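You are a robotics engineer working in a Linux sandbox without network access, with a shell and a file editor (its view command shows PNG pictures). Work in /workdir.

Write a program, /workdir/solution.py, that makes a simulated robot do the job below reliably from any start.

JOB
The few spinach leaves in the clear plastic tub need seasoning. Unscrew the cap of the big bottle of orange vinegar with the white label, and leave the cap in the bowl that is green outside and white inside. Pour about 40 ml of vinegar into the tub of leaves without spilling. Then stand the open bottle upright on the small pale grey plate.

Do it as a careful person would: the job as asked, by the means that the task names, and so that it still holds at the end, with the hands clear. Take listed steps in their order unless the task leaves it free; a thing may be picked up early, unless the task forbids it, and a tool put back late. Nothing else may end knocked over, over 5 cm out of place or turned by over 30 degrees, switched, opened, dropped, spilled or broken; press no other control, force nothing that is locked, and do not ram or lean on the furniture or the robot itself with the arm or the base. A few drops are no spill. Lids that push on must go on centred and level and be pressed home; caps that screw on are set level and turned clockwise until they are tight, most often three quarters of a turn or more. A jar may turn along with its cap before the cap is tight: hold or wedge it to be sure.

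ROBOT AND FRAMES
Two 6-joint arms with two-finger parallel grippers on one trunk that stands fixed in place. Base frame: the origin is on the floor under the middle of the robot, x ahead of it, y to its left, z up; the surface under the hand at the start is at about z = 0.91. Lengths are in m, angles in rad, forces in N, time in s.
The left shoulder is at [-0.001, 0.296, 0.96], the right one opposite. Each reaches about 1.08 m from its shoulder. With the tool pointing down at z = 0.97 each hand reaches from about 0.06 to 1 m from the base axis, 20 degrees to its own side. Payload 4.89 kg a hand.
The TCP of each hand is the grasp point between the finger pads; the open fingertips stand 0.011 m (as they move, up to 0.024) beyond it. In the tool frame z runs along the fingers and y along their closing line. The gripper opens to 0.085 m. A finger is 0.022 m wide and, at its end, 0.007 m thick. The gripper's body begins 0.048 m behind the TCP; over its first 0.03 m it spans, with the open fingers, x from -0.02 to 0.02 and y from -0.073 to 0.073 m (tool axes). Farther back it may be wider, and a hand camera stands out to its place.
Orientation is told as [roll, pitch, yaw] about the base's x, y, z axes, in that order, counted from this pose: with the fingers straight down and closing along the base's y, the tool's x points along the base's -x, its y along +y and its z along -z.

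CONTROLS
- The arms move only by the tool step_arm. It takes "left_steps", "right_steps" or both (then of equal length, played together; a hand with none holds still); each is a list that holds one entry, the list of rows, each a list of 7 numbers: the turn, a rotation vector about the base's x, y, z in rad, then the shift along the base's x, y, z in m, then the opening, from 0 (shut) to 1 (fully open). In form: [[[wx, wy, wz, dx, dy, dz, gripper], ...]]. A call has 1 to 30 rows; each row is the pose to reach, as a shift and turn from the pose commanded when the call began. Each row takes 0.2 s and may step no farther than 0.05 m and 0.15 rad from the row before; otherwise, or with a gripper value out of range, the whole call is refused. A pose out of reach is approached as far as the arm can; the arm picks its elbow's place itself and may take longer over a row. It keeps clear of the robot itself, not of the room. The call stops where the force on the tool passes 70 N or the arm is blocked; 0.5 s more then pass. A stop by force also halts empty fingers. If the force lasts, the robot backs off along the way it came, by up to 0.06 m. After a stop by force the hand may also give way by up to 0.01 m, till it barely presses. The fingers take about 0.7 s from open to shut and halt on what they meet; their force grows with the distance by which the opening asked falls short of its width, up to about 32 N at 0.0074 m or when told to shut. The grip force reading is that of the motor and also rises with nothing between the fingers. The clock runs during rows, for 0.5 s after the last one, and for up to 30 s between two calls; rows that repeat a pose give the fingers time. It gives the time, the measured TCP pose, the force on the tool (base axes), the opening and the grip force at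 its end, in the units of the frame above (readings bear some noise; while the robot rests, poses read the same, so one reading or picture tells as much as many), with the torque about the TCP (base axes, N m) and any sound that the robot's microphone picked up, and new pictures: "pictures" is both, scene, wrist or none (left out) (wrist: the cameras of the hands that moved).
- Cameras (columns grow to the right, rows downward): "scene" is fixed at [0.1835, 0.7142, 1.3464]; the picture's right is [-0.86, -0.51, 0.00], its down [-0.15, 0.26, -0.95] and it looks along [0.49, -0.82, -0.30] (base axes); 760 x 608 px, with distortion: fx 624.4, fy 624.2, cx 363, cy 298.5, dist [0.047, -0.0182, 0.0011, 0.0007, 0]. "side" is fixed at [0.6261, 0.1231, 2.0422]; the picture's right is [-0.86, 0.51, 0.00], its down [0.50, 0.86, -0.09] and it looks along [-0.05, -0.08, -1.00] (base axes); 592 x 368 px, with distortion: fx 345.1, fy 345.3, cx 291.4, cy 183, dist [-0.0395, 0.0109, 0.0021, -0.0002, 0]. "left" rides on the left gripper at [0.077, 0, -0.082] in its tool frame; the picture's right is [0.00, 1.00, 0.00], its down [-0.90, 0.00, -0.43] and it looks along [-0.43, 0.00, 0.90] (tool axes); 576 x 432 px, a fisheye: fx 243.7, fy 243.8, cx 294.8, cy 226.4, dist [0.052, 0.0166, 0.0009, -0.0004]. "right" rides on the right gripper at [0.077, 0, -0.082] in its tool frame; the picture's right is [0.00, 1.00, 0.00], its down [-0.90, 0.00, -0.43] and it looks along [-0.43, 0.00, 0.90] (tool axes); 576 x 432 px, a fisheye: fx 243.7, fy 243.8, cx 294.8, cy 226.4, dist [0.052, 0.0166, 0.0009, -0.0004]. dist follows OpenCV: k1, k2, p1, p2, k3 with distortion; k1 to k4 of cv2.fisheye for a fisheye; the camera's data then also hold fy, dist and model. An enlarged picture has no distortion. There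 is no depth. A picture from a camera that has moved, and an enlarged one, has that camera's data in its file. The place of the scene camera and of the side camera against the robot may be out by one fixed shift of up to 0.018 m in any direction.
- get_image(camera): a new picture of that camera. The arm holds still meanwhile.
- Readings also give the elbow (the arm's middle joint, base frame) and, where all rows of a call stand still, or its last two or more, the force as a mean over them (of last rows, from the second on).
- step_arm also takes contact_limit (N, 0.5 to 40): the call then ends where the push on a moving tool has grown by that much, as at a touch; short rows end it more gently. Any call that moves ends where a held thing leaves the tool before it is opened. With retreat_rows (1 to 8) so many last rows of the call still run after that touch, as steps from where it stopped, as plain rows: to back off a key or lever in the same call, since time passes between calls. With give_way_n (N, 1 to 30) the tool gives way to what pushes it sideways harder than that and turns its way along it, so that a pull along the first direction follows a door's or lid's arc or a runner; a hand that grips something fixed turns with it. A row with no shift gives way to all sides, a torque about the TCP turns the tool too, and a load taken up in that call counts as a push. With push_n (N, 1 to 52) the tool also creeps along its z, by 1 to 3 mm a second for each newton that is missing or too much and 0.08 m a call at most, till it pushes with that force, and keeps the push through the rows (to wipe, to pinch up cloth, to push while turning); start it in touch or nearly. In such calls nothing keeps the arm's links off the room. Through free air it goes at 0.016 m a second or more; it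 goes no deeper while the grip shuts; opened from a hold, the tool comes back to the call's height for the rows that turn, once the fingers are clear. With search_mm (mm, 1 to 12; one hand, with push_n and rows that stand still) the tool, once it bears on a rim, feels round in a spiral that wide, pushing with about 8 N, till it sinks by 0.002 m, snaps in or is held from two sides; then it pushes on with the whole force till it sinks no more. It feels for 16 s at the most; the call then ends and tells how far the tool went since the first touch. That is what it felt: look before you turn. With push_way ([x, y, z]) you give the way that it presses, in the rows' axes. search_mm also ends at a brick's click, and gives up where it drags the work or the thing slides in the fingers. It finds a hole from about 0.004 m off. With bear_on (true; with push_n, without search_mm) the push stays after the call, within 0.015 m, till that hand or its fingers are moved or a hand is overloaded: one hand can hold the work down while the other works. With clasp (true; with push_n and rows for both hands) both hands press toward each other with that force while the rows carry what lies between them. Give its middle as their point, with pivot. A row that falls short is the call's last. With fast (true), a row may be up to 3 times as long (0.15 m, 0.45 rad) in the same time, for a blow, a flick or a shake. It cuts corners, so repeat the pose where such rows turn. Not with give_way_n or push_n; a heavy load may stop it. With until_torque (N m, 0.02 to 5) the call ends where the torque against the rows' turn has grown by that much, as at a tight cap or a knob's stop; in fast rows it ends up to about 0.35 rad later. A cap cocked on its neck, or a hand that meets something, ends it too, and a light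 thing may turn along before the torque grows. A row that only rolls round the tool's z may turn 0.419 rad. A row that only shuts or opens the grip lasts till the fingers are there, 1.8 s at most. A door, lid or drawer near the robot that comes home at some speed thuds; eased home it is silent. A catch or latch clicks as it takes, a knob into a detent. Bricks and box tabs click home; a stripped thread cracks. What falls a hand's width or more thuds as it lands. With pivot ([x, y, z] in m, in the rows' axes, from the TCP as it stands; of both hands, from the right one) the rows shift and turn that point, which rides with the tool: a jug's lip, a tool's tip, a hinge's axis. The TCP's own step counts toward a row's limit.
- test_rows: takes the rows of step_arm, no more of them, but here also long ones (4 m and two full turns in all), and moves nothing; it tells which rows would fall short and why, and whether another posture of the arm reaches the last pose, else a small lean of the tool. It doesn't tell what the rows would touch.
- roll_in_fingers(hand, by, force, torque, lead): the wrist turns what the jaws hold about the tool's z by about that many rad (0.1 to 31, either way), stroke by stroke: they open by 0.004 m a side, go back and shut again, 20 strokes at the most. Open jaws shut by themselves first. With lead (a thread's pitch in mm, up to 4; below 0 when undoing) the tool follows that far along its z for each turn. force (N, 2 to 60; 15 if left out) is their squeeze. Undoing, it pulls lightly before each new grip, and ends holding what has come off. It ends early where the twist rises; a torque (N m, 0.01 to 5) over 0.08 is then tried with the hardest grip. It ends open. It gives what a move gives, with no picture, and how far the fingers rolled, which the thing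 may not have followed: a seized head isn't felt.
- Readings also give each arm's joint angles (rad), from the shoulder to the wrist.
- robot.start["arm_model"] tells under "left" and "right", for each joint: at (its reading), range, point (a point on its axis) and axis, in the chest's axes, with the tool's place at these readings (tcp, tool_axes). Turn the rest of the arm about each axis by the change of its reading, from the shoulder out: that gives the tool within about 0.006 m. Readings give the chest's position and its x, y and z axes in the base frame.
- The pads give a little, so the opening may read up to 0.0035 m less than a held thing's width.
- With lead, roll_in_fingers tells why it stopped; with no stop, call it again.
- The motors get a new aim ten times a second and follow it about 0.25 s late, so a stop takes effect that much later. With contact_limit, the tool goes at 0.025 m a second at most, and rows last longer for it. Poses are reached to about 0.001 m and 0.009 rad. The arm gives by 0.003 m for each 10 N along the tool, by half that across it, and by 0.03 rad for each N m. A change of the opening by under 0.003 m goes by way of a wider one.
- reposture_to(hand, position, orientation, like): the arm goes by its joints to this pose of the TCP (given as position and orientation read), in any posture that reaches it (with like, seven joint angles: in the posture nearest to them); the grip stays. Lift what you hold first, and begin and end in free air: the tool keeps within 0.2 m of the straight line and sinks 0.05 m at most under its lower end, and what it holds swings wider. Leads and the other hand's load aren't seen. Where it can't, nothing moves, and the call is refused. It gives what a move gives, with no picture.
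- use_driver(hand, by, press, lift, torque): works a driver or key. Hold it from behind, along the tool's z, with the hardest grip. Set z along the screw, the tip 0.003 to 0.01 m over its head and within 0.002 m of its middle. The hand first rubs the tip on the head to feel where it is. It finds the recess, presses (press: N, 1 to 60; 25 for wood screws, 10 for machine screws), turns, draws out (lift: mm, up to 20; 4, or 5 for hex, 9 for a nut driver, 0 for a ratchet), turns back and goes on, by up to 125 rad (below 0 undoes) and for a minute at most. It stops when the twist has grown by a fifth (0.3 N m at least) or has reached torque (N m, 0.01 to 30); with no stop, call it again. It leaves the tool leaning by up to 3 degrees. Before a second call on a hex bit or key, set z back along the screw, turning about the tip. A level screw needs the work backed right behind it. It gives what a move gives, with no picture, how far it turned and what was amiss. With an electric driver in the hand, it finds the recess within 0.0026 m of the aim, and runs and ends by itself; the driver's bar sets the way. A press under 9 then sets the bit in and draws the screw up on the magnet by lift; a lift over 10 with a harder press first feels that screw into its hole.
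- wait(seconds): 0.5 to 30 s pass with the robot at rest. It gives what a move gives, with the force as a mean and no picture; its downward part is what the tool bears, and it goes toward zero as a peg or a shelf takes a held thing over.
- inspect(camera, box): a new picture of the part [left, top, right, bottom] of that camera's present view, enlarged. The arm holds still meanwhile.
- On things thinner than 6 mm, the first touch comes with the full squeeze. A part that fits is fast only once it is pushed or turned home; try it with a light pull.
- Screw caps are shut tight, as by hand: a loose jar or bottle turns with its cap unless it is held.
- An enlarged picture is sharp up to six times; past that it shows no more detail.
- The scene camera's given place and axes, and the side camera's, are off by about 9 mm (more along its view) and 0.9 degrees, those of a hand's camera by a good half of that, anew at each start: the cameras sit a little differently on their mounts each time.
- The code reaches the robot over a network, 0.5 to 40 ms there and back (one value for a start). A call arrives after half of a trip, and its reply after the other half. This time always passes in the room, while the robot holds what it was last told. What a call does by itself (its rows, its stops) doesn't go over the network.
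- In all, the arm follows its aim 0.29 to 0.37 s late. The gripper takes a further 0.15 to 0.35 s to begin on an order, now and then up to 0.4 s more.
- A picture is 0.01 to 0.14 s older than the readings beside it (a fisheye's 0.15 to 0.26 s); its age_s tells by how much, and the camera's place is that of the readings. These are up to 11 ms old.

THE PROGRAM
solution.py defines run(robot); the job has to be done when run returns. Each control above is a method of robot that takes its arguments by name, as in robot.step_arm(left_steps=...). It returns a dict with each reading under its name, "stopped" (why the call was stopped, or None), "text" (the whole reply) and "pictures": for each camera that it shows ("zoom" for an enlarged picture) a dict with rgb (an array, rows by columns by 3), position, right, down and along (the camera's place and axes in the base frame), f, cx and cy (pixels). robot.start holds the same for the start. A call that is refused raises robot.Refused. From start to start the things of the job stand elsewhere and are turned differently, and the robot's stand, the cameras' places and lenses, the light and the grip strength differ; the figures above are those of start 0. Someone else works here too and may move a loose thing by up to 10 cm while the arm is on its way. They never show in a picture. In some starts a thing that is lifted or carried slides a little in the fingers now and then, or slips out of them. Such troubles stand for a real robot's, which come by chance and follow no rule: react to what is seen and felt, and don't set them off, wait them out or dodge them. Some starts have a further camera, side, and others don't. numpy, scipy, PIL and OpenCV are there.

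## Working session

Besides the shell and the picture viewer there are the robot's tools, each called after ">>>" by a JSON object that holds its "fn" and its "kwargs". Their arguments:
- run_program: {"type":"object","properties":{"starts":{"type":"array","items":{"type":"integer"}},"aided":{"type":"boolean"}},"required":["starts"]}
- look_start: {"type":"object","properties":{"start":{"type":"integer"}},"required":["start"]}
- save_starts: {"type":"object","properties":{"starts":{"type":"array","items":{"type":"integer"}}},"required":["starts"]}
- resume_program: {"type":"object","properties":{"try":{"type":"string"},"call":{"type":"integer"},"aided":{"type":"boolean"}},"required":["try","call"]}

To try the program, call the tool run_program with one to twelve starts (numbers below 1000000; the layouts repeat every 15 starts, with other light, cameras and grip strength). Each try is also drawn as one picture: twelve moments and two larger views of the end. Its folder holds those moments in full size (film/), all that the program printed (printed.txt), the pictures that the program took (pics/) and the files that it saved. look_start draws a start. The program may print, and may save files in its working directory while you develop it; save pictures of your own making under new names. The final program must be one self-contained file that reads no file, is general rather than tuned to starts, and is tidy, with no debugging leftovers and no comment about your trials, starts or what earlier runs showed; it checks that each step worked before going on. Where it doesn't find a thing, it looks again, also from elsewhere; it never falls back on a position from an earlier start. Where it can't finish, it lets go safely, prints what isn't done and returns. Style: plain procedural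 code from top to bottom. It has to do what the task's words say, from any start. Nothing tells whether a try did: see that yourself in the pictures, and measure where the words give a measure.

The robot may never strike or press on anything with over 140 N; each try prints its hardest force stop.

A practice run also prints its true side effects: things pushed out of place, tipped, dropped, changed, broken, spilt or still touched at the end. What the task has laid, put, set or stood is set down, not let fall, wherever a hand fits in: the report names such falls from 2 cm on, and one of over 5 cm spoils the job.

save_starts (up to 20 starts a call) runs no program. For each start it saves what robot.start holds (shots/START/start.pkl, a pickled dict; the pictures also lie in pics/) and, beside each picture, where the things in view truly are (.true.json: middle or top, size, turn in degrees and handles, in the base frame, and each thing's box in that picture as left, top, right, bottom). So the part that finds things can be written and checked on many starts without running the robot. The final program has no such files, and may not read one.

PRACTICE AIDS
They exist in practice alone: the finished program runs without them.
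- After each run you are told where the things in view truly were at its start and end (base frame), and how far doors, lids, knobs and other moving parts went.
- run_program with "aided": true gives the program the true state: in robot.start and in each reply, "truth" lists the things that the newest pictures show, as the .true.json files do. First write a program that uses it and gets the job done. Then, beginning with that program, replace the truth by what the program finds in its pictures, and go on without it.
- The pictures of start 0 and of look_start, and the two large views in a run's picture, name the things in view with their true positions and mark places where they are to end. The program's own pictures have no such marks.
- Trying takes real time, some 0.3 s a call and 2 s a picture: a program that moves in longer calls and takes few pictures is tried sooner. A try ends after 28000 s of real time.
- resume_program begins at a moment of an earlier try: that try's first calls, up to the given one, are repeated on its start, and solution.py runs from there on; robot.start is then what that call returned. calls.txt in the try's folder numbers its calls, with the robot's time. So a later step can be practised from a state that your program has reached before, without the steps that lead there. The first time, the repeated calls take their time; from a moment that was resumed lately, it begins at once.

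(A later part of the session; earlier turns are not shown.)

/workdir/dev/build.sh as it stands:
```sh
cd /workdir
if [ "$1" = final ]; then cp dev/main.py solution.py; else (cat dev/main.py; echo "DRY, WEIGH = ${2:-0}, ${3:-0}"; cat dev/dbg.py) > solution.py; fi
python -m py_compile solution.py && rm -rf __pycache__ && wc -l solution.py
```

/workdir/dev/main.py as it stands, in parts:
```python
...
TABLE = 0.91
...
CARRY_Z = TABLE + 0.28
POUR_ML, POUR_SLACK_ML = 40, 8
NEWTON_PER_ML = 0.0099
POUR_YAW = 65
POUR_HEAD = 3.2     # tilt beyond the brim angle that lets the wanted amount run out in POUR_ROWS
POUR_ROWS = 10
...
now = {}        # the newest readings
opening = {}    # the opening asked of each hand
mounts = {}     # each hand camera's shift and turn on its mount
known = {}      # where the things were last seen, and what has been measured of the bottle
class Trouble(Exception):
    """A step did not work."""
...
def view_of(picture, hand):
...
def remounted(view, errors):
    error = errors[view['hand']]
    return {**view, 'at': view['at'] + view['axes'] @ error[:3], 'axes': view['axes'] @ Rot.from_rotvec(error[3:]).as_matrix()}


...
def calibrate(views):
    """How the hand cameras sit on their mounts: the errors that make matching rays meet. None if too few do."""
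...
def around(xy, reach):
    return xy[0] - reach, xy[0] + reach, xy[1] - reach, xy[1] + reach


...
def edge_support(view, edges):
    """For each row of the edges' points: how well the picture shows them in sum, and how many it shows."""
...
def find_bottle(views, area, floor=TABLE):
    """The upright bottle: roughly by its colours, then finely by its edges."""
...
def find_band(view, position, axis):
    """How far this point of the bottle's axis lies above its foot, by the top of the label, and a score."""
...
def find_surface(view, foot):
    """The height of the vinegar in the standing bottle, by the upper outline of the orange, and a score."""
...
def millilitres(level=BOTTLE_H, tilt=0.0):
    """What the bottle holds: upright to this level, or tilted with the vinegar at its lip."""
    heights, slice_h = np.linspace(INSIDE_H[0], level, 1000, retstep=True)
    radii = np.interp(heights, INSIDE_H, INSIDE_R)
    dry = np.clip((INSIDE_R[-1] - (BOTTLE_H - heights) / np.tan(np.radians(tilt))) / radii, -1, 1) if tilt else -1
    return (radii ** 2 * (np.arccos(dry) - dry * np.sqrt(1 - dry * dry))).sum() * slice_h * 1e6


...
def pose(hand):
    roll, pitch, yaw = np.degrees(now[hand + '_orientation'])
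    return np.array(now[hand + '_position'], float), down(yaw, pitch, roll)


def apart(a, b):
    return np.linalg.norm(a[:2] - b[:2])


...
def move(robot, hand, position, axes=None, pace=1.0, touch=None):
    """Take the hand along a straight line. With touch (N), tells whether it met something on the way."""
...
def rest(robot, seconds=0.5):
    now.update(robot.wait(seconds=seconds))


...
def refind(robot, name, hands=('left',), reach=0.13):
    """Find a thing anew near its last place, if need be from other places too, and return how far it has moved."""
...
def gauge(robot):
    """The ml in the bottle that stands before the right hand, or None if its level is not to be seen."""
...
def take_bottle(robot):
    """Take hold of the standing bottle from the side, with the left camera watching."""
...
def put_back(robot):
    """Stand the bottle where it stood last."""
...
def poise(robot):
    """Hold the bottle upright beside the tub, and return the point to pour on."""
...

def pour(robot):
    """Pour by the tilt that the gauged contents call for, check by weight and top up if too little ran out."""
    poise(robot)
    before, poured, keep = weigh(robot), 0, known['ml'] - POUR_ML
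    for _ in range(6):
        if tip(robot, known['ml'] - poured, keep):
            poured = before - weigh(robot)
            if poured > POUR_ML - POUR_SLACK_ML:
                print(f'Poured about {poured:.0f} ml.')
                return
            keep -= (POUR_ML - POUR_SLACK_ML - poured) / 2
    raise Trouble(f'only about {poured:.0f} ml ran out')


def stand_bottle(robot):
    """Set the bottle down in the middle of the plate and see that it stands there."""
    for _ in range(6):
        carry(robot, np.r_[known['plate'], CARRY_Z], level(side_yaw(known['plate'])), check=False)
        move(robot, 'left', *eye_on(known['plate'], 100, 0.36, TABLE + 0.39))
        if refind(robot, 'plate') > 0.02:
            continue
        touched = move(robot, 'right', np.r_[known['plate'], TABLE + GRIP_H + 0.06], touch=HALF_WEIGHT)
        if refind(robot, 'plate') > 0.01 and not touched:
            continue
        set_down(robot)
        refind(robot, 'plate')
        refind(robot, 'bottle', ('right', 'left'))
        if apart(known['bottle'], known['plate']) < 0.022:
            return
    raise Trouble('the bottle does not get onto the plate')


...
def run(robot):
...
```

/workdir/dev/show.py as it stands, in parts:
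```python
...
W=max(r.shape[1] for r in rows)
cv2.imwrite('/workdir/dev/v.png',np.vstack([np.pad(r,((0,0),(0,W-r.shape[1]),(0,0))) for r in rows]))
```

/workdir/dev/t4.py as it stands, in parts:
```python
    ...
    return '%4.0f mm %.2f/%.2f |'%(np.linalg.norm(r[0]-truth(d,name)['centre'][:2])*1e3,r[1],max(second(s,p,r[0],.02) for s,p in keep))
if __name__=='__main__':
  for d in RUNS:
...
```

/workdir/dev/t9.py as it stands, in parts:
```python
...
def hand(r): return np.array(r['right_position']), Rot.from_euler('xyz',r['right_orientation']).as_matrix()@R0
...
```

>>> {"fn": "run_program", "kwargs": {"starts": [44,45,46,47,48,49,50,51,52,53,54,55]}}

```text
start 44: the program ran to its end; ended at 340 s after 136 calls; force stops 0; side effects: none; picture: runs/015_start44/film.png
truly, at the start (base frame, m): cider vinegar bottle middle [0.638, 0.019, 1.033], turned 0.0 degrees; cereal bowl middle [0.528, 0.297, 0.944], turned 0.0 degrees; clear salad tub middle [0.867, 0.24, 0.952], turned 5.0 degrees; side plate middle [0.635, -0.211, 0.92], turned 175.0 degrees; lid middle [0.638, 0.019, 1.152], turned 0.0 degrees; seasoning jar flip lid middle [0.743, 0.087, 1.04], turned to -0.0 degrees (shut 0.0, open 150.0)
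truly, at the end (base frame, m): cider vinegar bottle middle [0.634, -0.214, 1.039], turned -30.0 degrees; cereal bowl middle [0.528, 0.297, 0.944], turned 0.0 degrees; clear salad tub middle [0.867, 0.24, 0.952], turned 5.0 degrees; side plate middle [0.635, -0.211, 0.92], turned 175.0 degrees; seasoning jar flip lid middle [0.743, 0.087, 1.04], turned to -0.0 degrees (shut 0.0, open 150.0); salt canister spout middle [0.772, -0.014, 1.047], turned to -0.0 degrees (shut 0.0, open 60.0); table fork middle [0.832, -0.132, 0.956], turned -50.0 degrees; salt canister middle [0.78, 0.005, 0.979], turned -24.0 degrees; seasoning jar middle [0.743, 0.088, 0.973], turned -20.0 degrees; black plastic bowl middle [0.857, -0.162, 0.939], turned -90.0 degrees; spinach leaf middle [0.817, -0.509, 0.973], turned 107.0 degrees; spinach leaf middle [0.8, -0.523, 0.964], turned 161.0 degrees; spinach leaf middle [0.793, -0.53, 0.977], turned -42.0 degrees; spinach leaf middle [0.818, -0.515, 0.975], turned 104.0 degrees; spinach leaf middle [0.808, -0.524, 0.969], turned -26.0 degrees; spinach leaf middle [0.789, -0.54, 0.971], turned -47.0 degrees
truly, parts that move: seasoning jar flip lid turns from 0 (shut) to 150 (open) degrees: -0 at the start, -0 to -0 on the way, -0 at the end; salt canister spout turns from 0 (shut) to 60 (open) degrees: -0 at the start, -0 to -0 on the way, -0 at the end; tap spout turns from 0 (shut) to -65 (open) degrees: 0 at the start, 0 to 0 on the way, 0 at the end
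Poured about 45 ml.
Done.

start 45: the program ran to its end; ended at 336 s after 136 calls; force stops 0; side effects: none; picture: runs/015_start45/film.png
truly, at the start (base frame, m): cider vinegar bottle middle [0.517, -0.026, 1.033], turned 37.0 degrees; cereal bowl middle [0.446, 0.228, 0.944], turned -176.0 degrees; clear salad tub middle [0.868, 0.244, 0.952], turned 174.0 degrees; side plate middle [0.534, -0.283, 0.92], turned 170.0 degrees; lid middle [0.517, -0.026, 1.152], turned 37.0 degrees; salt canister spout middle [0.722, -0.014, 1.047], turned to -0.0 degrees (shut 0.0, open 60.0); seasoning jar flip lid middle [0.693, 0.087, 1.04], turned to -0.0 degrees (shut 0.0, open 150.0)
truly, at the end (base frame, m): cider vinegar bottle middle [0.534, -0.286, 1.039], turned 2.0 degrees; cereal bowl middle [0.447, 0.228, 0.944], turned -176.0 degrees; clear salad tub middle [0.868, 0.244, 0.952], turned 174.0 degrees; side plate middle [0.534, -0.283, 0.92], turned 170.0 degrees; salt canister spout middle [0.722, -0.014, 1.047], turned to -0.0 degrees (shut 0.0, open 60.0); seasoning jar flip lid middle [0.693, 0.087, 1.04], turned to -0.0 degrees (shut 0.0, open 150.0); table fork middle [0.782, -0.132, 0.956], turned -50.0 degrees; seasoning jar middle [0.693, 0.088, 0.973], turned -20.0 degrees; salt canister middle [0.73, 0.005, 0.979], turned -24.0 degrees; black plastic bowl middle [0.807, -0.162, 0.939], turned -90.0 degrees; spinach leaf middle [0.743, -0.53, 0.977], turned -42.0 degrees; spinach leaf middle [0.768, -0.515, 0.975], turned 104.0 degrees; spinach leaf middle [0.722, -0.567, 0.979], turned 10.0 degrees; lid middle [0.449, 0.229, 0.925], turned 141.0 degrees
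truly, parts that move: salt canister spout turns from 0 (shut) to 60 (open) degrees: -0 at the start, -0 to -0 on the way, -0 at the end; seasoning jar flip lid turns from 0 (shut) to 150 (open) degrees: -0 at the start, -0 to -0 on the way, -0 at the end; tap spout turns from 0 (shut) to -65 (open) degrees: 0 at the start, 0 to 0 on the way, 0 at the end
Poured about 45 ml.
Done.

start 46: the program ran to its end; ended at 343 s after 136 calls; force stops 0; side effects: none; picture: runs/015_start46/film.png
truly, at the start (base frame, m): cider vinegar bottle middle [0.545, 0.2, 1.033], turned 91.0 degrees; cereal bowl middle [0.544, 0.382, 0.944], turned 17.0 degrees; clear salad tub middle [0.867, 0.29, 0.952], turned 5.0 degrees; side plate middle [0.516, 0.004, 0.92], turned -178.0 degrees; lid middle [0.545, 0.2, 1.152], turned 91.0 degrees
truly, at the end (base frame, m): cider vinegar bottle middle [0.519, 0.003, 1.039], turned 70.0 degrees; cereal bowl middle [0.545, 0.382, 0.944], turned 17.0 degrees; clear salad tub middle [0.867, 0.29, 0.952], turned 5.0 degrees; side plate middle [0.516, 0.004, 0.92], turned -178.0 degrees; salt canister spout middle [0.772, 0.036, 1.047], turned to -0.0 degrees (shut 0.0, open 60.0); seasoning jar flip lid middle [0.743, 0.137, 1.04], turned to -0.0 degrees (shut 0.0, open 150.0); seasoning jar middle [0.743, 0.138, 0.973], turned -20.0 degrees; lid middle [0.547, 0.38, 0.925], turned -179.0 degrees; salt canister middle [0.78, 0.055, 0.979], turned -24.0 degrees; table fork middle [0.832, -0.082, 0.956], turned -50.0 degrees
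truly, parts that move: seasoning jar flip lid turns from 0 (shut) to 150 (open) degrees: -0 at the start, -0 to -0 on the way, -0 at the end; salt canister spout turns from 0 (shut) to 60 (open) degrees: -0 at the start, -0 to -0 on the way, -0 at the end; tap spout turns from 0 (shut) to -65 (open) degrees: 0 at the start, 0 to 0 on the way, 0 at the end
Poured about 44 ml.
Done.

start 47: the program ran to its end; ended at 342 s after 136 calls; force stops 0; side effects: none; picture: runs/015_start47/film.png
truly, at the start (base frame, m): cider vinegar bottle middle [0.591, -0.114, 1.033], turned -134.0 degrees; cereal bowl middle [0.603, 0.192, 0.944], turned 58.0 degrees; clear salad tub middle [0.917, 0.19, 0.952], turned 5.0 degrees; side plate middle [0.618, -0.325, 0.92], turned -136.0 degrees; lid middle [0.591, -0.114, 1.152], turned -134.0 degrees
truly, at the end (base frame, m): cider vinegar bottle middle [0.618, -0.326, 1.039], turned -162.0 degrees; cereal bowl middle [0.604, 0.192, 0.944], turned 59.0 degrees; clear salad tub middle [0.917, 0.19, 0.952], turned 5.0 degrees; side plate middle [0.618, -0.325, 0.92], turned -136.0 degrees; salt canister spout middle [0.822, -0.064, 1.047], turned to -0.0 degrees (shut 0.0, open 60.0); seasoning jar flip lid middle [0.793, 0.038, 1.04], turned to -0.0 degrees (shut 0.0, open 150.0); seasoning jar middle [0.793, 0.038, 0.973], turned -20.0 degrees; table fork middle [0.882, -0.182, 0.956], turned -50.0 degrees; salt canister middle [0.83, -0.045, 0.979], turned -24.0 degrees; black plastic bowl middle [0.907, -0.212, 0.939], turned -90.0 degrees; lid middle [0.606, 0.191, 0.925], turned -42.0 degrees; spinach leaf middle [0.85, -0.573, 0.964], turned 161.0 degrees; spinach leaf middle [0.843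, -0.579, 0.977], turned -42.0 degrees; spinach leaf middle [0.867, -0.558, 0.973], turned 107.0 degrees; spinach leaf middle [0.839, -0.59, 0.971], turned -47.0 degrees
truly, parts that move: seasoning jar flip lid turns from 0 (shut) to 150 (open) degrees: -0 at the start, -0 to -0 on the way, -0 at the end; salt canister spout turns from 0 (shut) to 60 (open) degrees: -0 at the start, -0 to -0 on the way, -0 at the end; tap spout turns from 0 (shut) to -65 (open) degrees: 0 at the start, 0 to 0 on the way, 0 at the end
Poured about 37 ml.
Done.

start 48: the program ran to its end; ended at 427 s after 154 calls; force stops 0; side effects: none; picture: runs/015_start48/film.png
truly, at the start (base frame, m): cider vinegar bottle middle [0.507, 0.02, 1.033], turned -40.0 degrees; cereal bowl middle [0.586, 0.322, 0.944], turned -86.0 degrees; clear salad tub middle [0.857, 0.254, 0.952], turned -10.0 degrees; side plate middle [0.52, -0.212, 0.92], turned -82.0 degrees; lid middle [0.507, 0.02, 1.152], turned -40.0 degrees; salt canister spout middle [0.772, -0.014, 1.047], turned to -0.0 degrees (shut 0.0, open 60.0)
truly, at the end (base frame, m): cider vinegar bottle middle [0.517, -0.212, 1.039], turned -73.0 degrees; cereal bowl middle [0.588, 0.322, 0.944], turned -87.0 degrees; clear salad tub middle [0.857, 0.254, 0.952], turned -10.0 degrees; side plate middle [0.52, -0.212, 0.92], turned -82.0 degrees; seasoning jar flip lid middle [0.743, 0.088, 1.04], turned to -0.0 degrees (shut 0.0, open 150.0); salt canister spout middle [0.772, -0.014, 1.047], turned to -0.0 degrees (shut 0.0, open 60.0); seasoning jar middle [0.743, 0.088, 0.973], turned -20.0 degrees; salt canister middle [0.78, 0.005, 0.979], turned -24.0 degrees; table fork middle [0.832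, -0.132, 0.956], turned -50.0 degrees
truly, parts that move: salt canister spout turns from 0 (shut) to 60 (open) degrees: -0 at the start, -0 to -0 on the way, -0 at the end; seasoning jar flip lid turns from 0 (shut) to 150 (open) degrees: -0 at the start, -0 to -0 on the way, -0 at the end; tap spout turns from 0 (shut) to -65 (open) degrees: 0 at the start, 0 to 0 on the way, 0 at the end
Poured about 49 ml.
Done.

start 49: the program ran to its end; ended at 339 s after 138 calls; force stops 0; side effects: none; picture: runs/015_start49/film.png
truly, at the start (base frame, m): cider vinegar bottle middle [0.561, -0.08, 1.033], turned -34.0 degrees; cereal bowl middle [0.558, 0.195, 0.944], turned -93.0 degrees; clear salad tub middle [0.867, 0.19, 0.952], turned 5.0 degrees; side plate middle [0.644, -0.347, 0.92], turned 7.0 degrees; lid middle [0.561, -0.08, 1.152], turned -34.0 degrees
truly, at the end (base frame, m): cider vinegar bottle middle [0.643, -0.347, 1.039], turned -61.0 degrees; cereal bowl middle [0.559, 0.195, 0.944], turned -94.0 degrees; clear salad tub middle [0.867, 0.19, 0.952], turned 5.0 degrees; side plate middle [0.644, -0.347, 0.92], turned 7.0 degrees; salt canister spout middle [0.772, -0.064, 1.047], turned to -0.0 degrees (shut 0.0, open 60.0); seasoning jar flip lid middle [0.743, 0.037, 1.04], turned to -0.0 degrees (shut 0.0, open 150.0); table fork middle [0.832, -0.182, 0.956], turned -50.0 degrees; black plastic bowl middle [0.857, -0.212, 0.939], turned -90.0 degrees; salt canister middle [0.78, -0.045, 0.979], turned -24.0 degrees; seasoning jar middle [0.743, 0.038, 0.973], turned -20.0 degrees; spinach leaf middle [0.817, -0.559, 0.973], turned 107.0 degrees; spinach leaf middle [0.793, -0.58, 0.977], turned -42.0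 degrees; spinach leaf middle [0.818, -0.565, 0.975], turned 104.0 degrees; spinach leaf middle [0.789, -0.59, 0.971], turned -47.0 degrees; spinach leaf middle [0.772, -0.617, 0.979], turned 10.0 degrees; spinach leaf middle [0.779, -0.631, 0.98], turned -169.0 degrees
truly, parts that move: salt canister spout turns from 0 (shut) to 60 (open) degrees: -0 at the start, -0 to -0 on the way, -0 at the end; seasoning jar flip lid turns from 0 (shut) to 150 (open) degrees: -0 at the start, -0 to -0 on the way, -0 at the end; tap spout turns from 0 (shut) to -65 (open) degrees: 0 at the start, 0 to 0 on the way, 0 at the end
Poured about 53 ml.
Done.

start 50: the program ran to its end; ended at 345 s after 138 calls; force stops 0; side effects: none; picture: runs/015_start50/film.png
truly, at the start (base frame, m): cider vinegar bottle middle [0.514, 0.071, 1.033], turned -86.0 degrees; cereal bowl middle [0.584, 0.28, 0.944], turned -106.0 degrees; clear salad tub middle [0.867, 0.24, 0.952], turned 5.0 degrees; side plate middle [0.61, -0.203, 0.92], turned -136.0 degrees; lid middle [0.514, 0.071, 1.152], turned -86.0 degrees; seasoning jar flip lid middle [0.743, 0.087, 1.04], turned to -0.0 degrees (shut 0.0, open 150.0)
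truly, at the end (base frame, m): cider vinegar bottle middle [0.608, -0.208, 1.039], turned -114.0 degrees; cereal bowl middle [0.586, 0.279, 0.944], turned -106.0 degrees; clear salad tub middle [0.867, 0.24, 0.952], turned 5.0 degrees; side plate middle [0.61, -0.203, 0.92], turned -136.0 degrees; seasoning jar flip lid middle [0.743, 0.087, 1.04], turned to -0.0 degrees (shut 0.0, open 150.0); salt canister spout middle [0.772, -0.014, 1.047], turned to -0.0 degrees (shut 0.0, open 60.0); table fork middle [0.832, -0.132, 0.956], turned -50.0 degrees; seasoning jar middle [0.743, 0.088, 0.973], turned -20.0 degrees; salt canister middle [0.78, 0.005, 0.979], turned -24.0 degrees; black plastic bowl middle [0.857, -0.162, 0.939], turned -90.0 degrees; lid middle [0.587, 0.276, 0.925], turned -6.0 degrees; spinach leaf middle [0.793, -0.53, 0.977], turned -42.0 degrees
truly, parts that move: seasoning jar flip lid turns from 0 (shut) to 150 (open) degrees: -0 at the start, -0 to -0 on the way, -0 at the end; salt canister spout turns from 0 (shut) to 60 (open) degrees: -0 at the start, -0 to -0 on the way, -0 at the end; tap spout turns from 0 (shut) to -65 (open) degrees: 0 at the start, 0 to 0 on the way, 0 at the end
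Poured about 40 ml.
Done.

start 51: the program ran to its end; ended at 347 s after 136 calls; force stops 0; side effects: none; picture: runs/015_start51/film.png
truly, at the start (base frame, m): cider vinegar bottle middle [0.448, -0.085, 1.033], turned -66.0 degrees; cereal bowl middle [0.469, 0.168, 0.944], turned -68.0 degrees; clear salad tub middle [0.817, 0.19, 0.952], turned 5.0 degrees; side plate middle [0.49, -0.367, 0.92], turned 101.0 degrees; lid middle [0.448, -0.085, 1.152], turned -66.0 degrees; seasoning jar flip lid middle [0.693, 0.038, 1.04], turned to -0.0 degrees (shut 0.0, open 150.0); salt canister spout middle [0.722, -0.064, 1.047], turned to -0.0 degrees (shut 0.0, open 60.0); seasoning jar middle [0.693, 0.038, 0.973], turned -20.0 degrees
truly, at the end (base frame, m): cider vinegar bottle middle [0.489, -0.366, 1.039], turned -106.0 degrees; cereal bowl middle [0.471, 0.168, 0.944], turned -68.0 degrees; clear salad tub middle [0.817, 0.19, 0.952], turned 5.0 degrees; side plate middle [0.49, -0.367, 0.92], turned 101.0 degrees; salt canister spout middle [0.722, -0.064, 1.047], turned to -0.0 degrees (shut 0.0, open 60.0); seasoning jar flip lid middle [0.693, 0.038, 1.04], turned to -0.0 degrees (shut 0.0, open 150.0); table fork middle [0.782, -0.182, 0.956], turned -50.0 degrees; seasoning jar middle [0.693, 0.038, 0.973], turned -20.0 degrees; salt canister middle [0.73, -0.045, 0.979], turned -24.0 degrees; black plastic bowl middle [0.807, -0.212, 0.939], turned -90.0 degrees; spinach leaf middle [0.743, -0.579, 0.977], turned -42.0 degrees
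truly, parts that move: seasoning jar flip lid turns from 0 (shut) to 150 (open) degrees: -0 at the start, -0 to -0 on the way, -0 at the end; salt canister spout turns from 0 (shut) to 60 (open) degrees: -0 at the start, -0 to -0 on the way, -0 at the end; tap spout turns from 0 (shut) to -65 (open) degrees: 0 at the start, 0 to 0 on the way, 0 at the end
Poured about 42 ml.
Done.

start 52: the program ran to its end; ended at 475 s after 232 calls; force stops 0; side effects: none; picture: runs/015_start52/film.png
truly, at the start (base frame, m): cider vinegar bottle middle [0.499, 0.039, 1.033], turned -105.0 degrees; cereal bowl middle [0.523, 0.265, 0.944], turned -87.0 degrees; clear salad tub middle [0.853, 0.289, 0.952], turned 3.0 degrees; side plate middle [0.595, -0.255, 0.92], turned -4.0 degrees; lid middle [0.499, 0.039, 1.152], turned -105.0 degrees
truly, at the end (base frame, m): cider vinegar bottle middle [0.594, -0.255, 1.039], turned -150.0 degrees; cereal bowl middle [0.526, 0.264, 0.944], turned -86.0 degrees; clear salad tub middle [0.853, 0.289, 0.952], turned 3.0 degrees; side plate middle [0.595, -0.255, 0.92], turned -4.0 degrees; salt canister spout middle [0.772, 0.036, 1.047], turned to -0.0 degrees (shut 0.0, open 60.0); seasoning jar flip lid middle [0.743, 0.137, 1.04], turned to -0.0 degrees (shut 0.0, open 150.0); table fork middle [0.832, -0.082, 0.956], turned -50.0 degrees; seasoning jar middle [0.743, 0.138, 0.973], turned -20.0 degrees; salt canister middle [0.78, 0.055, 0.979], turned -24.0 degrees; spinach leaf middle [0.793, -0.48, 0.977], turned -42.0 degrees; black plastic bowl middle [0.857, -0.112, 0.939], turned -90.0 degrees; spinach leaf middle [0.817, -0.459, 0.973], turned 107.0 degrees; spinach leaf middle [0.789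, -0.49, 0.971], turned -47.0 degrees; spinach leaf middle [0.772, -0.517, 0.979], turned 10.0 degrees; spinach leaf middle [0.818, -0.465, 0.975], turned 104.0 degrees; spinach leaf middle [0.779, -0.531, 0.98], turned -169.0 degrees
truly, parts that move: seasoning jar flip lid turns from 0 (shut) to 150 (open) degrees: -0 at the start, -0 to -0 on the way, -0 at the end; salt canister spout turns from 0 (shut) to 60 (open) degrees: -0 at the start, -0 to -0 on the way, -0 at the end
Poured about 38 ml.
Done.

start 53: the program ran to its end; ended at 342 s after 136 calls; force stops 0; side effects: none; picture: runs/015_start53/film.png
truly, at the start (base frame, m): cider vinegar bottle middle [0.559, 0.109, 1.033], turned -5.0 degrees; cereal bowl middle [0.577, 0.344, 0.944], turned -157.0 degrees; clear salad tub middle [0.867, 0.29, 0.952], turned 5.0 degrees; side plate middle [0.56, -0.131, 0.92], turned 94.0 degrees; lid middle [0.559, 0.109, 1.152], turned -5.0 degrees
truly, at the end (base frame, m): cider vinegar bottle middle [0.557, -0.134, 1.039], turned -33.0 degrees; cereal bowl middle [0.577, 0.344, 0.944], turned -157.0 degrees; clear salad tub middle [0.867, 0.29, 0.952], turned 5.0 degrees; side plate middle [0.56, -0.131, 0.92], turned 94.0 degrees; seasoning jar flip lid middle [0.743, 0.138, 1.04], turned to -0.0 degrees (shut 0.0, open 150.0); salt canister spout middle [0.772, 0.036, 1.047], turned to -0.0 degrees (shut 0.0, open 60.0); seasoning jar middle [0.743, 0.138, 0.973], turned -20.0 degrees; salt canister middle [0.78, 0.055, 0.979], turned -24.0 degrees; table fork middle [0.832, -0.082, 0.956], turned -50.0 degrees; lid middle [0.576, 0.344, 0.925], turned 85.0 degrees; black plastic bowl middle [0.857, -0.112, 0.939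], turned -90.0 degrees
truly, parts that move: seasoning jar flip lid turns from 0 (shut) to 150 (open) degrees: -0 at the start, -0 to -0 on the way, -0 at the end; salt canister spout turns from 0 (shut) to 60 (open) degrees: -0 at the start, -0 to -0 on the way, -0 at the end; tap spout turns from 0 (shut) to -65 (open) degrees: 0 at the start, 0 to 0 on the way, 0 at the end
Poured about 42 ml.
Done.

start 54: the program ran to its end; ended at 342 s after 136 calls; force stops 0; side effects: none; picture: runs/015_start54/film.png
truly, at the start (base frame, m): cider vinegar bottle middle [0.502, 0.036, 1.033], turned -99.0 degrees; cereal bowl middle [0.484, 0.317, 0.944], turned -123.0 degrees; clear salad tub middle [0.817, 0.29, 0.952], turned 5.0 degrees; side plate middle [0.492, -0.231, 0.92], turned 154.0 degrees; lid middle [0.502, 0.036, 1.152], turned -99.0 degrees; seasoning jar flip lid middle [0.693, 0.138, 1.04], turned to -0.0 degrees (shut 0.0, open 150.0); seasoning jar middle [0.693, 0.138, 0.973], turned -20.0 degrees; salt canister spout middle [0.722, 0.036, 1.047], turned to -0.0 degrees (shut 0.0, open 60.0)
truly, at the end (base frame, m): cider vinegar bottle middle [0.49, -0.234, 1.039], turned -136.0 degrees; cereal bowl middle [0.486, 0.317, 0.944], turned -122.0 degrees; clear salad tub middle [0.817, 0.29, 0.952], turned 5.0 degrees; side plate middle [0.492, -0.231, 0.92], turned 154.0 degrees; salt canister spout middle [0.722, 0.036, 1.047], turned to -0.0 degrees (shut 0.0, open 60.0); seasoning jar flip lid middle [0.693, 0.138, 1.04], turned to -0.0 degrees (shut 0.0, open 150.0); seasoning jar middle [0.693, 0.138, 0.973], turned -20.0 degrees; salt canister middle [0.73, 0.055, 0.979], turned -24.0 degrees; table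 fork middle [0.782, -0.082, 0.956], turned -50.0 degrees; black plastic bowl middle [0.807, -0.112, 0.939], turned -90.0 degrees
truly, parts that move: seasoning jar flip lid turns from 0 (shut) to 150 (open) degrees: -0 at the start, -0 to -0 on the way, -0 at the end; salt canister spout turns from 0 (shut) to 60 (open) degrees: -0 at the start, -0 to -0 on the way, -0 at the end; tap spout turns from 0 (shut) to -65 (open) degrees: 0 at the start, 0 to 0 on the way, 0 at the end
Poured about 34 ml.
Done.

start 55: the program ran to its end; ended at 340 s after 136 calls; force stops 0; side effects: none; picture: runs/015_start55/film.png
truly, at the start (base frame, m): cider vinegar bottle middle [0.551, 0.069, 1.033], turned 121.0 degrees; cereal bowl middle [0.572, 0.244, 0.944], turned 124.0 degrees; clear salad tub middle [0.867, 0.19, 0.952], turned 5.0 degrees; side plate middle [0.613, -0.28, 0.92], turned 78.0 degrees; lid middle [0.551, 0.069, 1.152], turned 121.0 degrees
truly, at the end (base frame, m): cider vinegar bottle middle [0.611, -0.279, 1.039], turned 73.0 degrees; cereal bowl middle [0.575, 0.243, 0.944], turned 125.0 degrees; clear salad tub middle [0.867, 0.19, 0.952], turned 5.0 degrees; side plate middle [0.613, -0.28, 0.92], turned 78.0 degrees; seasoning jar flip lid middle [0.743, 0.038, 1.04], turned to -0.0 degrees (shut 0.0, open 150.0); salt canister spout middle [0.772, -0.064, 1.047], turned to -0.0 degrees (shut 0.0, open 60.0); table fork middle [0.832, -0.182, 0.956], turned -50.0 degrees; salt canister middle [0.78, -0.045, 0.979], turned -24.0 degrees; seasoning jar middle [0.743, 0.038, 0.973], turned -20.0 degrees; black plastic bowl middle [0.857, -0.212, 0.939], turned -90.0 degrees; spinach leaf middle [0.817,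 -0.558, 0.973], turned 107.0 degrees; spinach leaf middle [0.8, -0.573, 0.964], turned 161.0 degrees; lid middle [0.577, 0.242, 0.925], turned -154.0 degrees; spinach leaf middle [0.793, -0.579, 0.977], turned -42.0 degrees; spinach leaf middle [0.818, -0.565, 0.975], turned 104.0 degrees; spinach leaf middle [0.789, -0.59, 0.971], turned -47.0 degrees
truly, parts that move: salt canister spout turns from 0 (shut) to 60 (open) degrees: -0 at the start, -0 to -0 on the way, -0 at the end; seasoning jar flip lid turns from 0 (shut) to 150 (open) degrees: -0 at the start, -0 to -0 on the way, -0 at the end; tap spout turns from 0 (shut) to -65 (open) degrees: 0 at the start, 0 to 0 on the way, 0 at the end
Poured about 41 ml.
Done.
```

```bash
cd /workdir; ls runs/015_start48 ; ls runs/015_start48/pics | grep png | tr '\n' ' '; cat runs/015_start48/pics/$(ls runs/015_start48/pics | grep zoom.json | head -1) | cut -c1-600; grep -c . runs/015_start48/calls.txt
```

```text
calls.txt
film
film.png
pics
printed.txt
solution.py
000_left.png 000_right.png 000_scene.png 000_side.png 003_left.png 007_right.png 010_left.png 014_right.png 017_right.png 021_left.png 024_left.png 028_right.png 036_right.png 038_left.png 042_right.png 044_left.png 048_right.png 050_left.png 052_zoom.png 056_right.png 058_left.png 062_left.png 076_left.png 079_left.png 091_left.png 093_left.png 097_left.png 106_zoom.png 109_zoom.png 116_left.png 121_zoom.png 123_left.png 127_left.png 137_left.png 142_zoom.png 144_left.png 147_left.png 160_left.png 163_left.png 176_left.png 178_right.png 180_left.png {"position": [0.3351, -0.059, 1.0816], "right": [0.4094, -0.9123, -0.0047], "down": [-0.3941, -0.1721, -0.9028], "along": [0.8228, 0.3716, -0.43], "f": 700.8, "cx": 287.0, "cy": 710.6, "age_s": 0.239}
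154
```

```bash
cd /workdir; cat > dev/chk.py <<'E'
# chk.py runs/X... : level of the bottle before and after, from the saved pictures
import sys, glob, json, os, cv2, numpy as np
from multiprocessing import Pool
sys.path.insert(0,'dev'); import main as M
def load(f,hand):
    p=json.load(open(f[:-4]+'.json')); p['rgb']=cv2.imread(f)[:,:,::-1].copy(); return M.view_of(p,hand)
def two_edges(view, foot):
    toward=(view['at']-foot)*[1,1,0]; toward/=np.linalg.norm(toward); a=np.linspace(-1,1,60)[:,None]
    levels=np.arange(0.172,0.19,0.0001)
    arcs=np.interp(levels,M.INSIDE_H,M.INSIDE_R)[:,None,None]*(np.cos(a)*toward+np.sin(a)*np.cross(M.UP,toward))
    mid=foot+levels[:,None,None]*M.UP
    out=[]
    for w in (1,-1):
        t,_=M.edge_support(view,[(mid+w*arcs,M.UP,(-0.8,0.5,0.3))]); s=np.convolve(t/60,np.hanning(11)/5,'same'); out.append((M.millilitres(levels[s.argmax()]),s.max()))
    return out
def one(run):
    cv2.setNumThreads(1)
    fs=sorted(glob.glob(run+'/pics/*.png')); hand=lambda f:f.split('_')[-1][:-4]
    wr=[f for f in fs if hand(f) in('left','right')]
    m=M.calibrate([load(f,hand(f)) for f in wr[:10]])
    V=lambda f:M.remounted(load(f,'left' if hand(f)=='left' else 'right'),m)
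    z=[f for f in fs if hand(f)=='zoom'][0]; i=fs.index(z); v=V(z)
    xy0=v['at'][:2]+0.192*v['axes'][:2,2]/np.linalg.norm(v['axes'][:2,2])
    xy,_=M.find_bottle([V(fs[i-2]),V(fs[i-1])],M.around(xy0,0.1)); mid=np.r_[xy,M.TABLE+M.GRIP_H]
    ab,_=M.find_band(v,mid,M.UP); h,_=M.find_surface(v,mid-ab*M.UP); full=M.millilitres(h)
    r=[f for f in wr if hand(f)=='right'][-1]; v=V(r)
    xy0=v['at'][:2]+0.192*v['axes'][:2,2]/np.linalg.norm(v['axes'][:2,2])
    xy,_=M.find_bottle([v,V(wr[-1])],M.around(xy0,0.1),M.TABLE+M.PLATE_FLOOR); mid=np.r_[xy,M.TABLE+M.GRIP_H+0.007]
    ab,_=M.find_band(v,mid,M.UP); e=two_edges(v,mid-ab*M.UP)
    return '%s full %.0f  left: near %.0f (%.2f) far %.0f (%.2f)  %s'%(run[5:],full,*e[0],*e[1],open(run+'/printed.txt').read().replace('\n',' ')), r
if __name__=='__main__':
    res=Pool(4).map(one,sys.argv[1:]); ims=[]
    for t,r in res:
        print(t); im=cv2.resize(cv2.imread(r)[60:200,225:365],(420,420),interpolation=cv2.INTER_CUBIC); cv2.putText(im,t[:11],(3,14),0,0.5,(0,255,255),1); ims.append(im)
    ims+=[ims[0]*0]*(-len(ims)%4); cv2.imwrite('dev/v.png',np.vstack([np.hstack(ims[k:k+4]) for k in range(0,len(ims),4)]))
E
python dev/chk.py runs/015_*
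```

```text
015_start44 full 774  left: near 726 (0.40) far 707 (0.40)  Poured about 45 ml. Done. 
015_start45 full 775  left: near 750 (0.27) far 735 (0.33)  Poured about 45 ml. Done. 
015_start46 full 775  left: near 733 (0.37) far 705 (0.29)  Poured about 44 ml. Done. 
015_start47 full 776  left: near 750 (0.31) far 739 (0.36)  Poured about 37 ml. Done. 
015_start48 full 772  left: near 745 (0.27) far 729 (0.35)  Poured about 49 ml. Done. 
015_start49 full 771  left: near 744 (0.29) far 733 (0.34)  Poured about 53 ml. Done. 
015_start50 full 775  left: near 730 (0.43) far 741 (0.28)  Poured about 40 ml. Done. 
015_start51 full 771  left: near 749 (0.31) far 736 (0.39)  Poured about 42 ml. Done. 
015_start52 full 775  left: near 735 (0.19) far 734 (0.22)  Poured about 38 ml. Done. 
015_start53 full 774  left: near 733 (0.39) far 718 (0.36)  Poured about 42 ml. Done. 
015_start54 full 775  left: near 745 (0.25) far 739 (0.29)  Poured about 34 ml. Done. 
015_start55 full 775  left: near 738 (0.19) far 741 (0.25)  Poured about 41 ml. Done. 
```

View /workdir/dev/v.png

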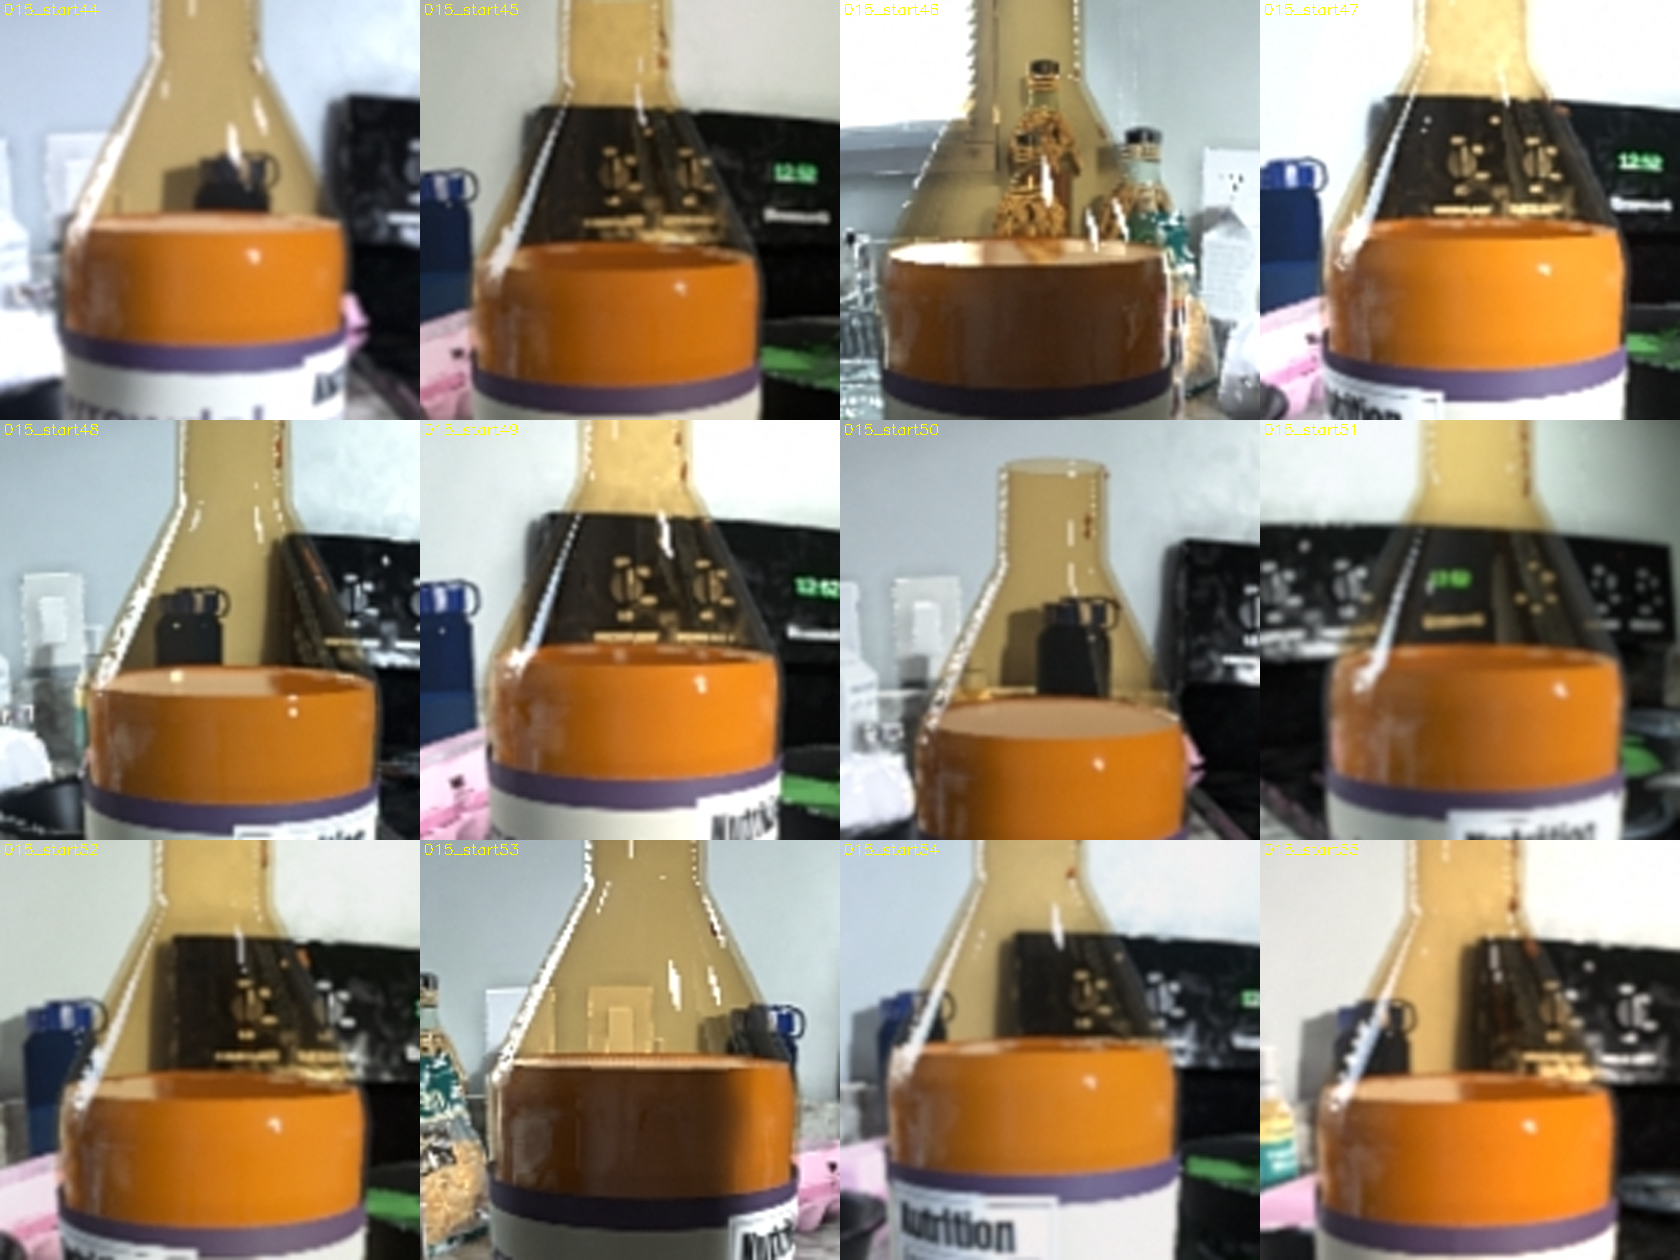

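```bash
cd /workdir; cat > dev/after.py <<'E'
# after.py runs/X... : solution.py := gauge the bottle on the plate after resuming one of these tries at its last call
import sys, glob, numpy as np
sys.path.insert(0,'dev'); import main as M; from chk import load
T=[]
for run in sys.argv[1:]:
    fs=[f for f in sorted(glob.glob(run+'/pics/*.png')) if f.endswith(('left.png','right.png'))]
    m=M.calibrate([load(f,f.split('_')[-1][:-4]) for f in fs[:10]])
    at=load([f for f in fs if f.endswith('right.png')][-1],'right')['at']
    T.append((at.round(4).tolist(),m['left'].round(6).tolist(),m['right'].round(6).tolist())); print(run,open(run+'/calls.txt').read().split('\n')[-2])
open('solution.py','w').write(open('dev/main.py').read()+f'''
T={T}
def run(robot):
    now.update(robot.start); rest(robot); opening.update(left=1, right=1)
    p, a = pose('right'); t = min(T, key=lambda t: np.linalg.norm(p + a @ [0.077, 0, -0.082] - t[0]))
    mounts.update(left=np.array(t[1]), right=np.array(t[2])); known['bottle'] = known['plate'] = (p + 0.11 * a[:, 2])[:2]
    out = []
    for h, back in ((0.095, 0), (0.095, 0.03), (0.085, 0.01)):
        move(robot, 'right', np.r_[p[:2], TABLE + h] - back * a[:, 2], pace=0.5); refind(robot, 'bottle', ('right', 'left')); out.append(gauge(robot))
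    print('LEFT IN BOTTLE', np.round(out, 1))
''')
E
python dev/after.py runs/015_*
```

```text
runs/015_start44 136 340.2 s get_image
runs/015_start45 136 335.8 s get_image
runs/015_start46 136 343.1 s get_image
runs/015_start47 136 341.7 s get_image
runs/015_start48 154 427.3 s get_image
runs/015_start49 138 338.8 s get_image
runs/015_start50 138 344.9 s get_image
runs/015_start51 136 347.3 s get_image
runs/015_start52 232 475.1 s get_image
runs/015_start53 136 342.5 s get_image
runs/015_start54 136 342.2 s get_image
runs/015_start55 136 339.8 s get_image
```

>>> {"fn": "resume_program", "kwargs": {"try": "015_start49", "call": 138}}

```text
start 49: the program ran to its end; ended at 352 s after 22 calls; force stops 0; side effects: none; picture: runs/016_start49/film.png
truly, at the start (base frame, m): cider vinegar bottle middle [0.561, -0.08, 1.033], turned -34.0 degrees; cereal bowl middle [0.558, 0.195, 0.944], turned -93.0 degrees; clear salad tub middle [0.867, 0.19, 0.952], turned 5.0 degrees; side plate middle [0.644, -0.347, 0.92], turned 7.0 degrees; lid middle [0.561, -0.08, 1.152], turned -34.0 degrees
truly, at the end (base frame, m): cider vinegar bottle middle [0.643, -0.347, 1.039], turned -61.0 degrees; cereal bowl middle [0.559, 0.195, 0.944], turned -94.0 degrees; clear salad tub middle [0.867, 0.19, 0.952], turned 5.0 degrees; side plate middle [0.644, -0.347, 0.92], turned 7.0 degrees; salt canister spout middle [0.772, -0.064, 1.047], turned to -0.0 degrees (shut 0.0, open 60.0); seasoning jar flip lid middle [0.743, 0.037, 1.04], turned to -0.0 degrees (shut 0.0, open 150.0); table fork middle [0.832, -0.182, 0.956], turned -50.0 degrees; black plastic bowl middle [0.857, -0.212, 0.939], turned -90.0 degrees; salt canister middle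 [0.78, -0.045, 0.979], turned -24.0 degrees; seasoning jar middle [0.743, 0.038, 0.973], turned -20.0 degrees; spinach leaf middle [0.817, -0.559, 0.973], turned 107.0 degrees; spinach leaf middle [0.793, -0.58, 0.977], turned -42.0 degrees; spinach leaf middle [0.818, -0.565, 0.975], turned 104.0 degrees; spinach leaf middle [0.789, -0.59, 0.971], turned -47.0 degrees; spinach leaf middle [0.772, -0.617, 0.979], turned 10.0 degrees; spinach leaf middle [0.779, -0.631, 0.98], turned -169.0 degrees
truly, parts that move: salt canister spout turns from 0 (shut) to 60 (open) degrees: -0 at the start, -0 to -0 on the way, -0 at the end; seasoning jar flip lid turns from 0 (shut) to 150 (open) degrees: -0 at the start, -0 to -0 on the way, -0 at the end
LEFT IN BOTTLE [727.5 727.1 727.5]
```

>>> {"fn": "resume_program", "kwargs": {"try": "015_start48", "call": 154}}

```text
start 48: the program ran to its end; ended at 442 s after 22 calls; force stops 0; side effects: none; picture: runs/017_start48/film.png
truly, at the start (base frame, m): cider vinegar bottle middle [0.507, 0.02, 1.033], turned -40.0 degrees; cereal bowl middle [0.586, 0.322, 0.944], turned -86.0 degrees; clear salad tub middle [0.857, 0.254, 0.952], turned -10.0 degrees; side plate middle [0.52, -0.212, 0.92], turned -82.0 degrees; lid middle [0.507, 0.02, 1.152], turned -40.0 degrees; salt canister spout middle [0.772, -0.014, 1.047], turned to -0.0 degrees (shut 0.0, open 60.0)
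truly, at the end (base frame, m): cider vinegar bottle middle [0.517, -0.212, 1.039], turned -73.0 degrees; cereal bowl middle [0.588, 0.322, 0.944], turned -87.0 degrees; clear salad tub middle [0.857, 0.254, 0.952], turned -10.0 degrees; side plate middle [0.52, -0.212, 0.92], turned -82.0 degrees; seasoning jar flip lid middle [0.743, 0.088, 1.04], turned to -0.0 degrees (shut 0.0, open 150.0); salt canister spout middle [0.772, -0.014, 1.047], turned to -0.0 degrees (shut 0.0, open 60.0); seasoning jar middle [0.743, 0.088, 0.973], turned -20.0 degrees; salt canister middle [0.78, 0.005, 0.979], turned -24.0 degrees; table fork middle [0.832, -0.132, 0.956], turned -50.0 degrees
truly, parts that move: salt canister spout turns from 0 (shut) to 60 (open) degrees: -0 at the start, -0 to -0 on the way, -0 at the end; seasoning jar flip lid turns from 0 (shut) to 150 (open) degrees: -0 at the start, -0 to -0 on the way, -0 at the end; tap spout turns from 0 (shut) to -65 (open) degrees: 0 at the start, 0 to 0 on the way, 0 at the end
LEFT IN BOTTLE [720.4 720.4 720.8]
```

```bash
cd /workdir; python - <<'E'
s=open('dev/main.py').read()
def rep(a,b,n=1):
    global s
    assert s.count(a)==n,(s.count(a),a)
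    s=s.replace(a,b)
def between(a,b,new):
    global s
    i=s.index(a); j=s.index(b,i)
    s=s[:i]+new+s[j:]
rep("POUR_HEAD = 3.2 ","POUR_HEAD = 3.1 ")
rep("POUR_ML, POUR_SLACK_ML = 40, 8\n","POUR_ML, ENOUGH_ML = 40, 33\n")
between("def pour(robot):","def stand_bottle(",'''def pour(robot):
    """Pour by the tilt that the gauged contents call for, and check by weight.

    The weight is a rough measure: if it tells of too little, the bottle is stood down and gauged before any more is poured.
    """
    full = known['ml']
    poise(robot)
    before, poured, keep = weigh(robot), 0, full - POUR_ML
    for _ in range(6):
        if not tip(robot, full - poured, keep):
            continue
        poured = before - weigh(robot)
        if poured < ENOUGH_ML:
            put_back(robot)
            known['ml'] = None
            take_bottle(robot)
            poured = full - known['ml']
        if poured >= ENOUGH_ML:
            print(f'Poured about {poured:.0f} ml.')
            return
        keep -= ENOUGH_ML - poured
    raise Trouble(f'only about {poured:.0f} ml ran out')


''')
open('dev/main.py','w').write(s)
E
cat > dev/faults2.py <<'E'

SHORT = {(0.591, -0.114): 10, (0.507, 0.02): 18, (0.561, -0.08): 0, (0.514, 0.071): 27}
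S = {}
_tip, _weigh2 = tip, weigh
def tip(robot, amount, keep):
    S.setdefault('short', min(SHORT.items(), key=lambda kv: apart(np.array(kv[0]), known['bottle']))[1])
    print('tip short', S['short'], 'keep %.0f' % keep, end='; ')
    return _tip(robot, amount + S['short'] * 0, keep + S['short'])
def weigh(robot):
    w = _weigh2(robot); S['n'] = S.get('n', 0) + 1
    return w + 15 * (S['n'] == 2)
E
sh dev/build.sh dev 0 1; cat dev/faults2.py >> solution.py; python -m py_compile solution.py; rm -rf __pycache__; awk 'length>130 {print FILENAME": "FNR": "length}' dev/main.py
```

```text
1024 solution.py
dev/main.py: 338: 135
dev/main.py: 938: 131
```

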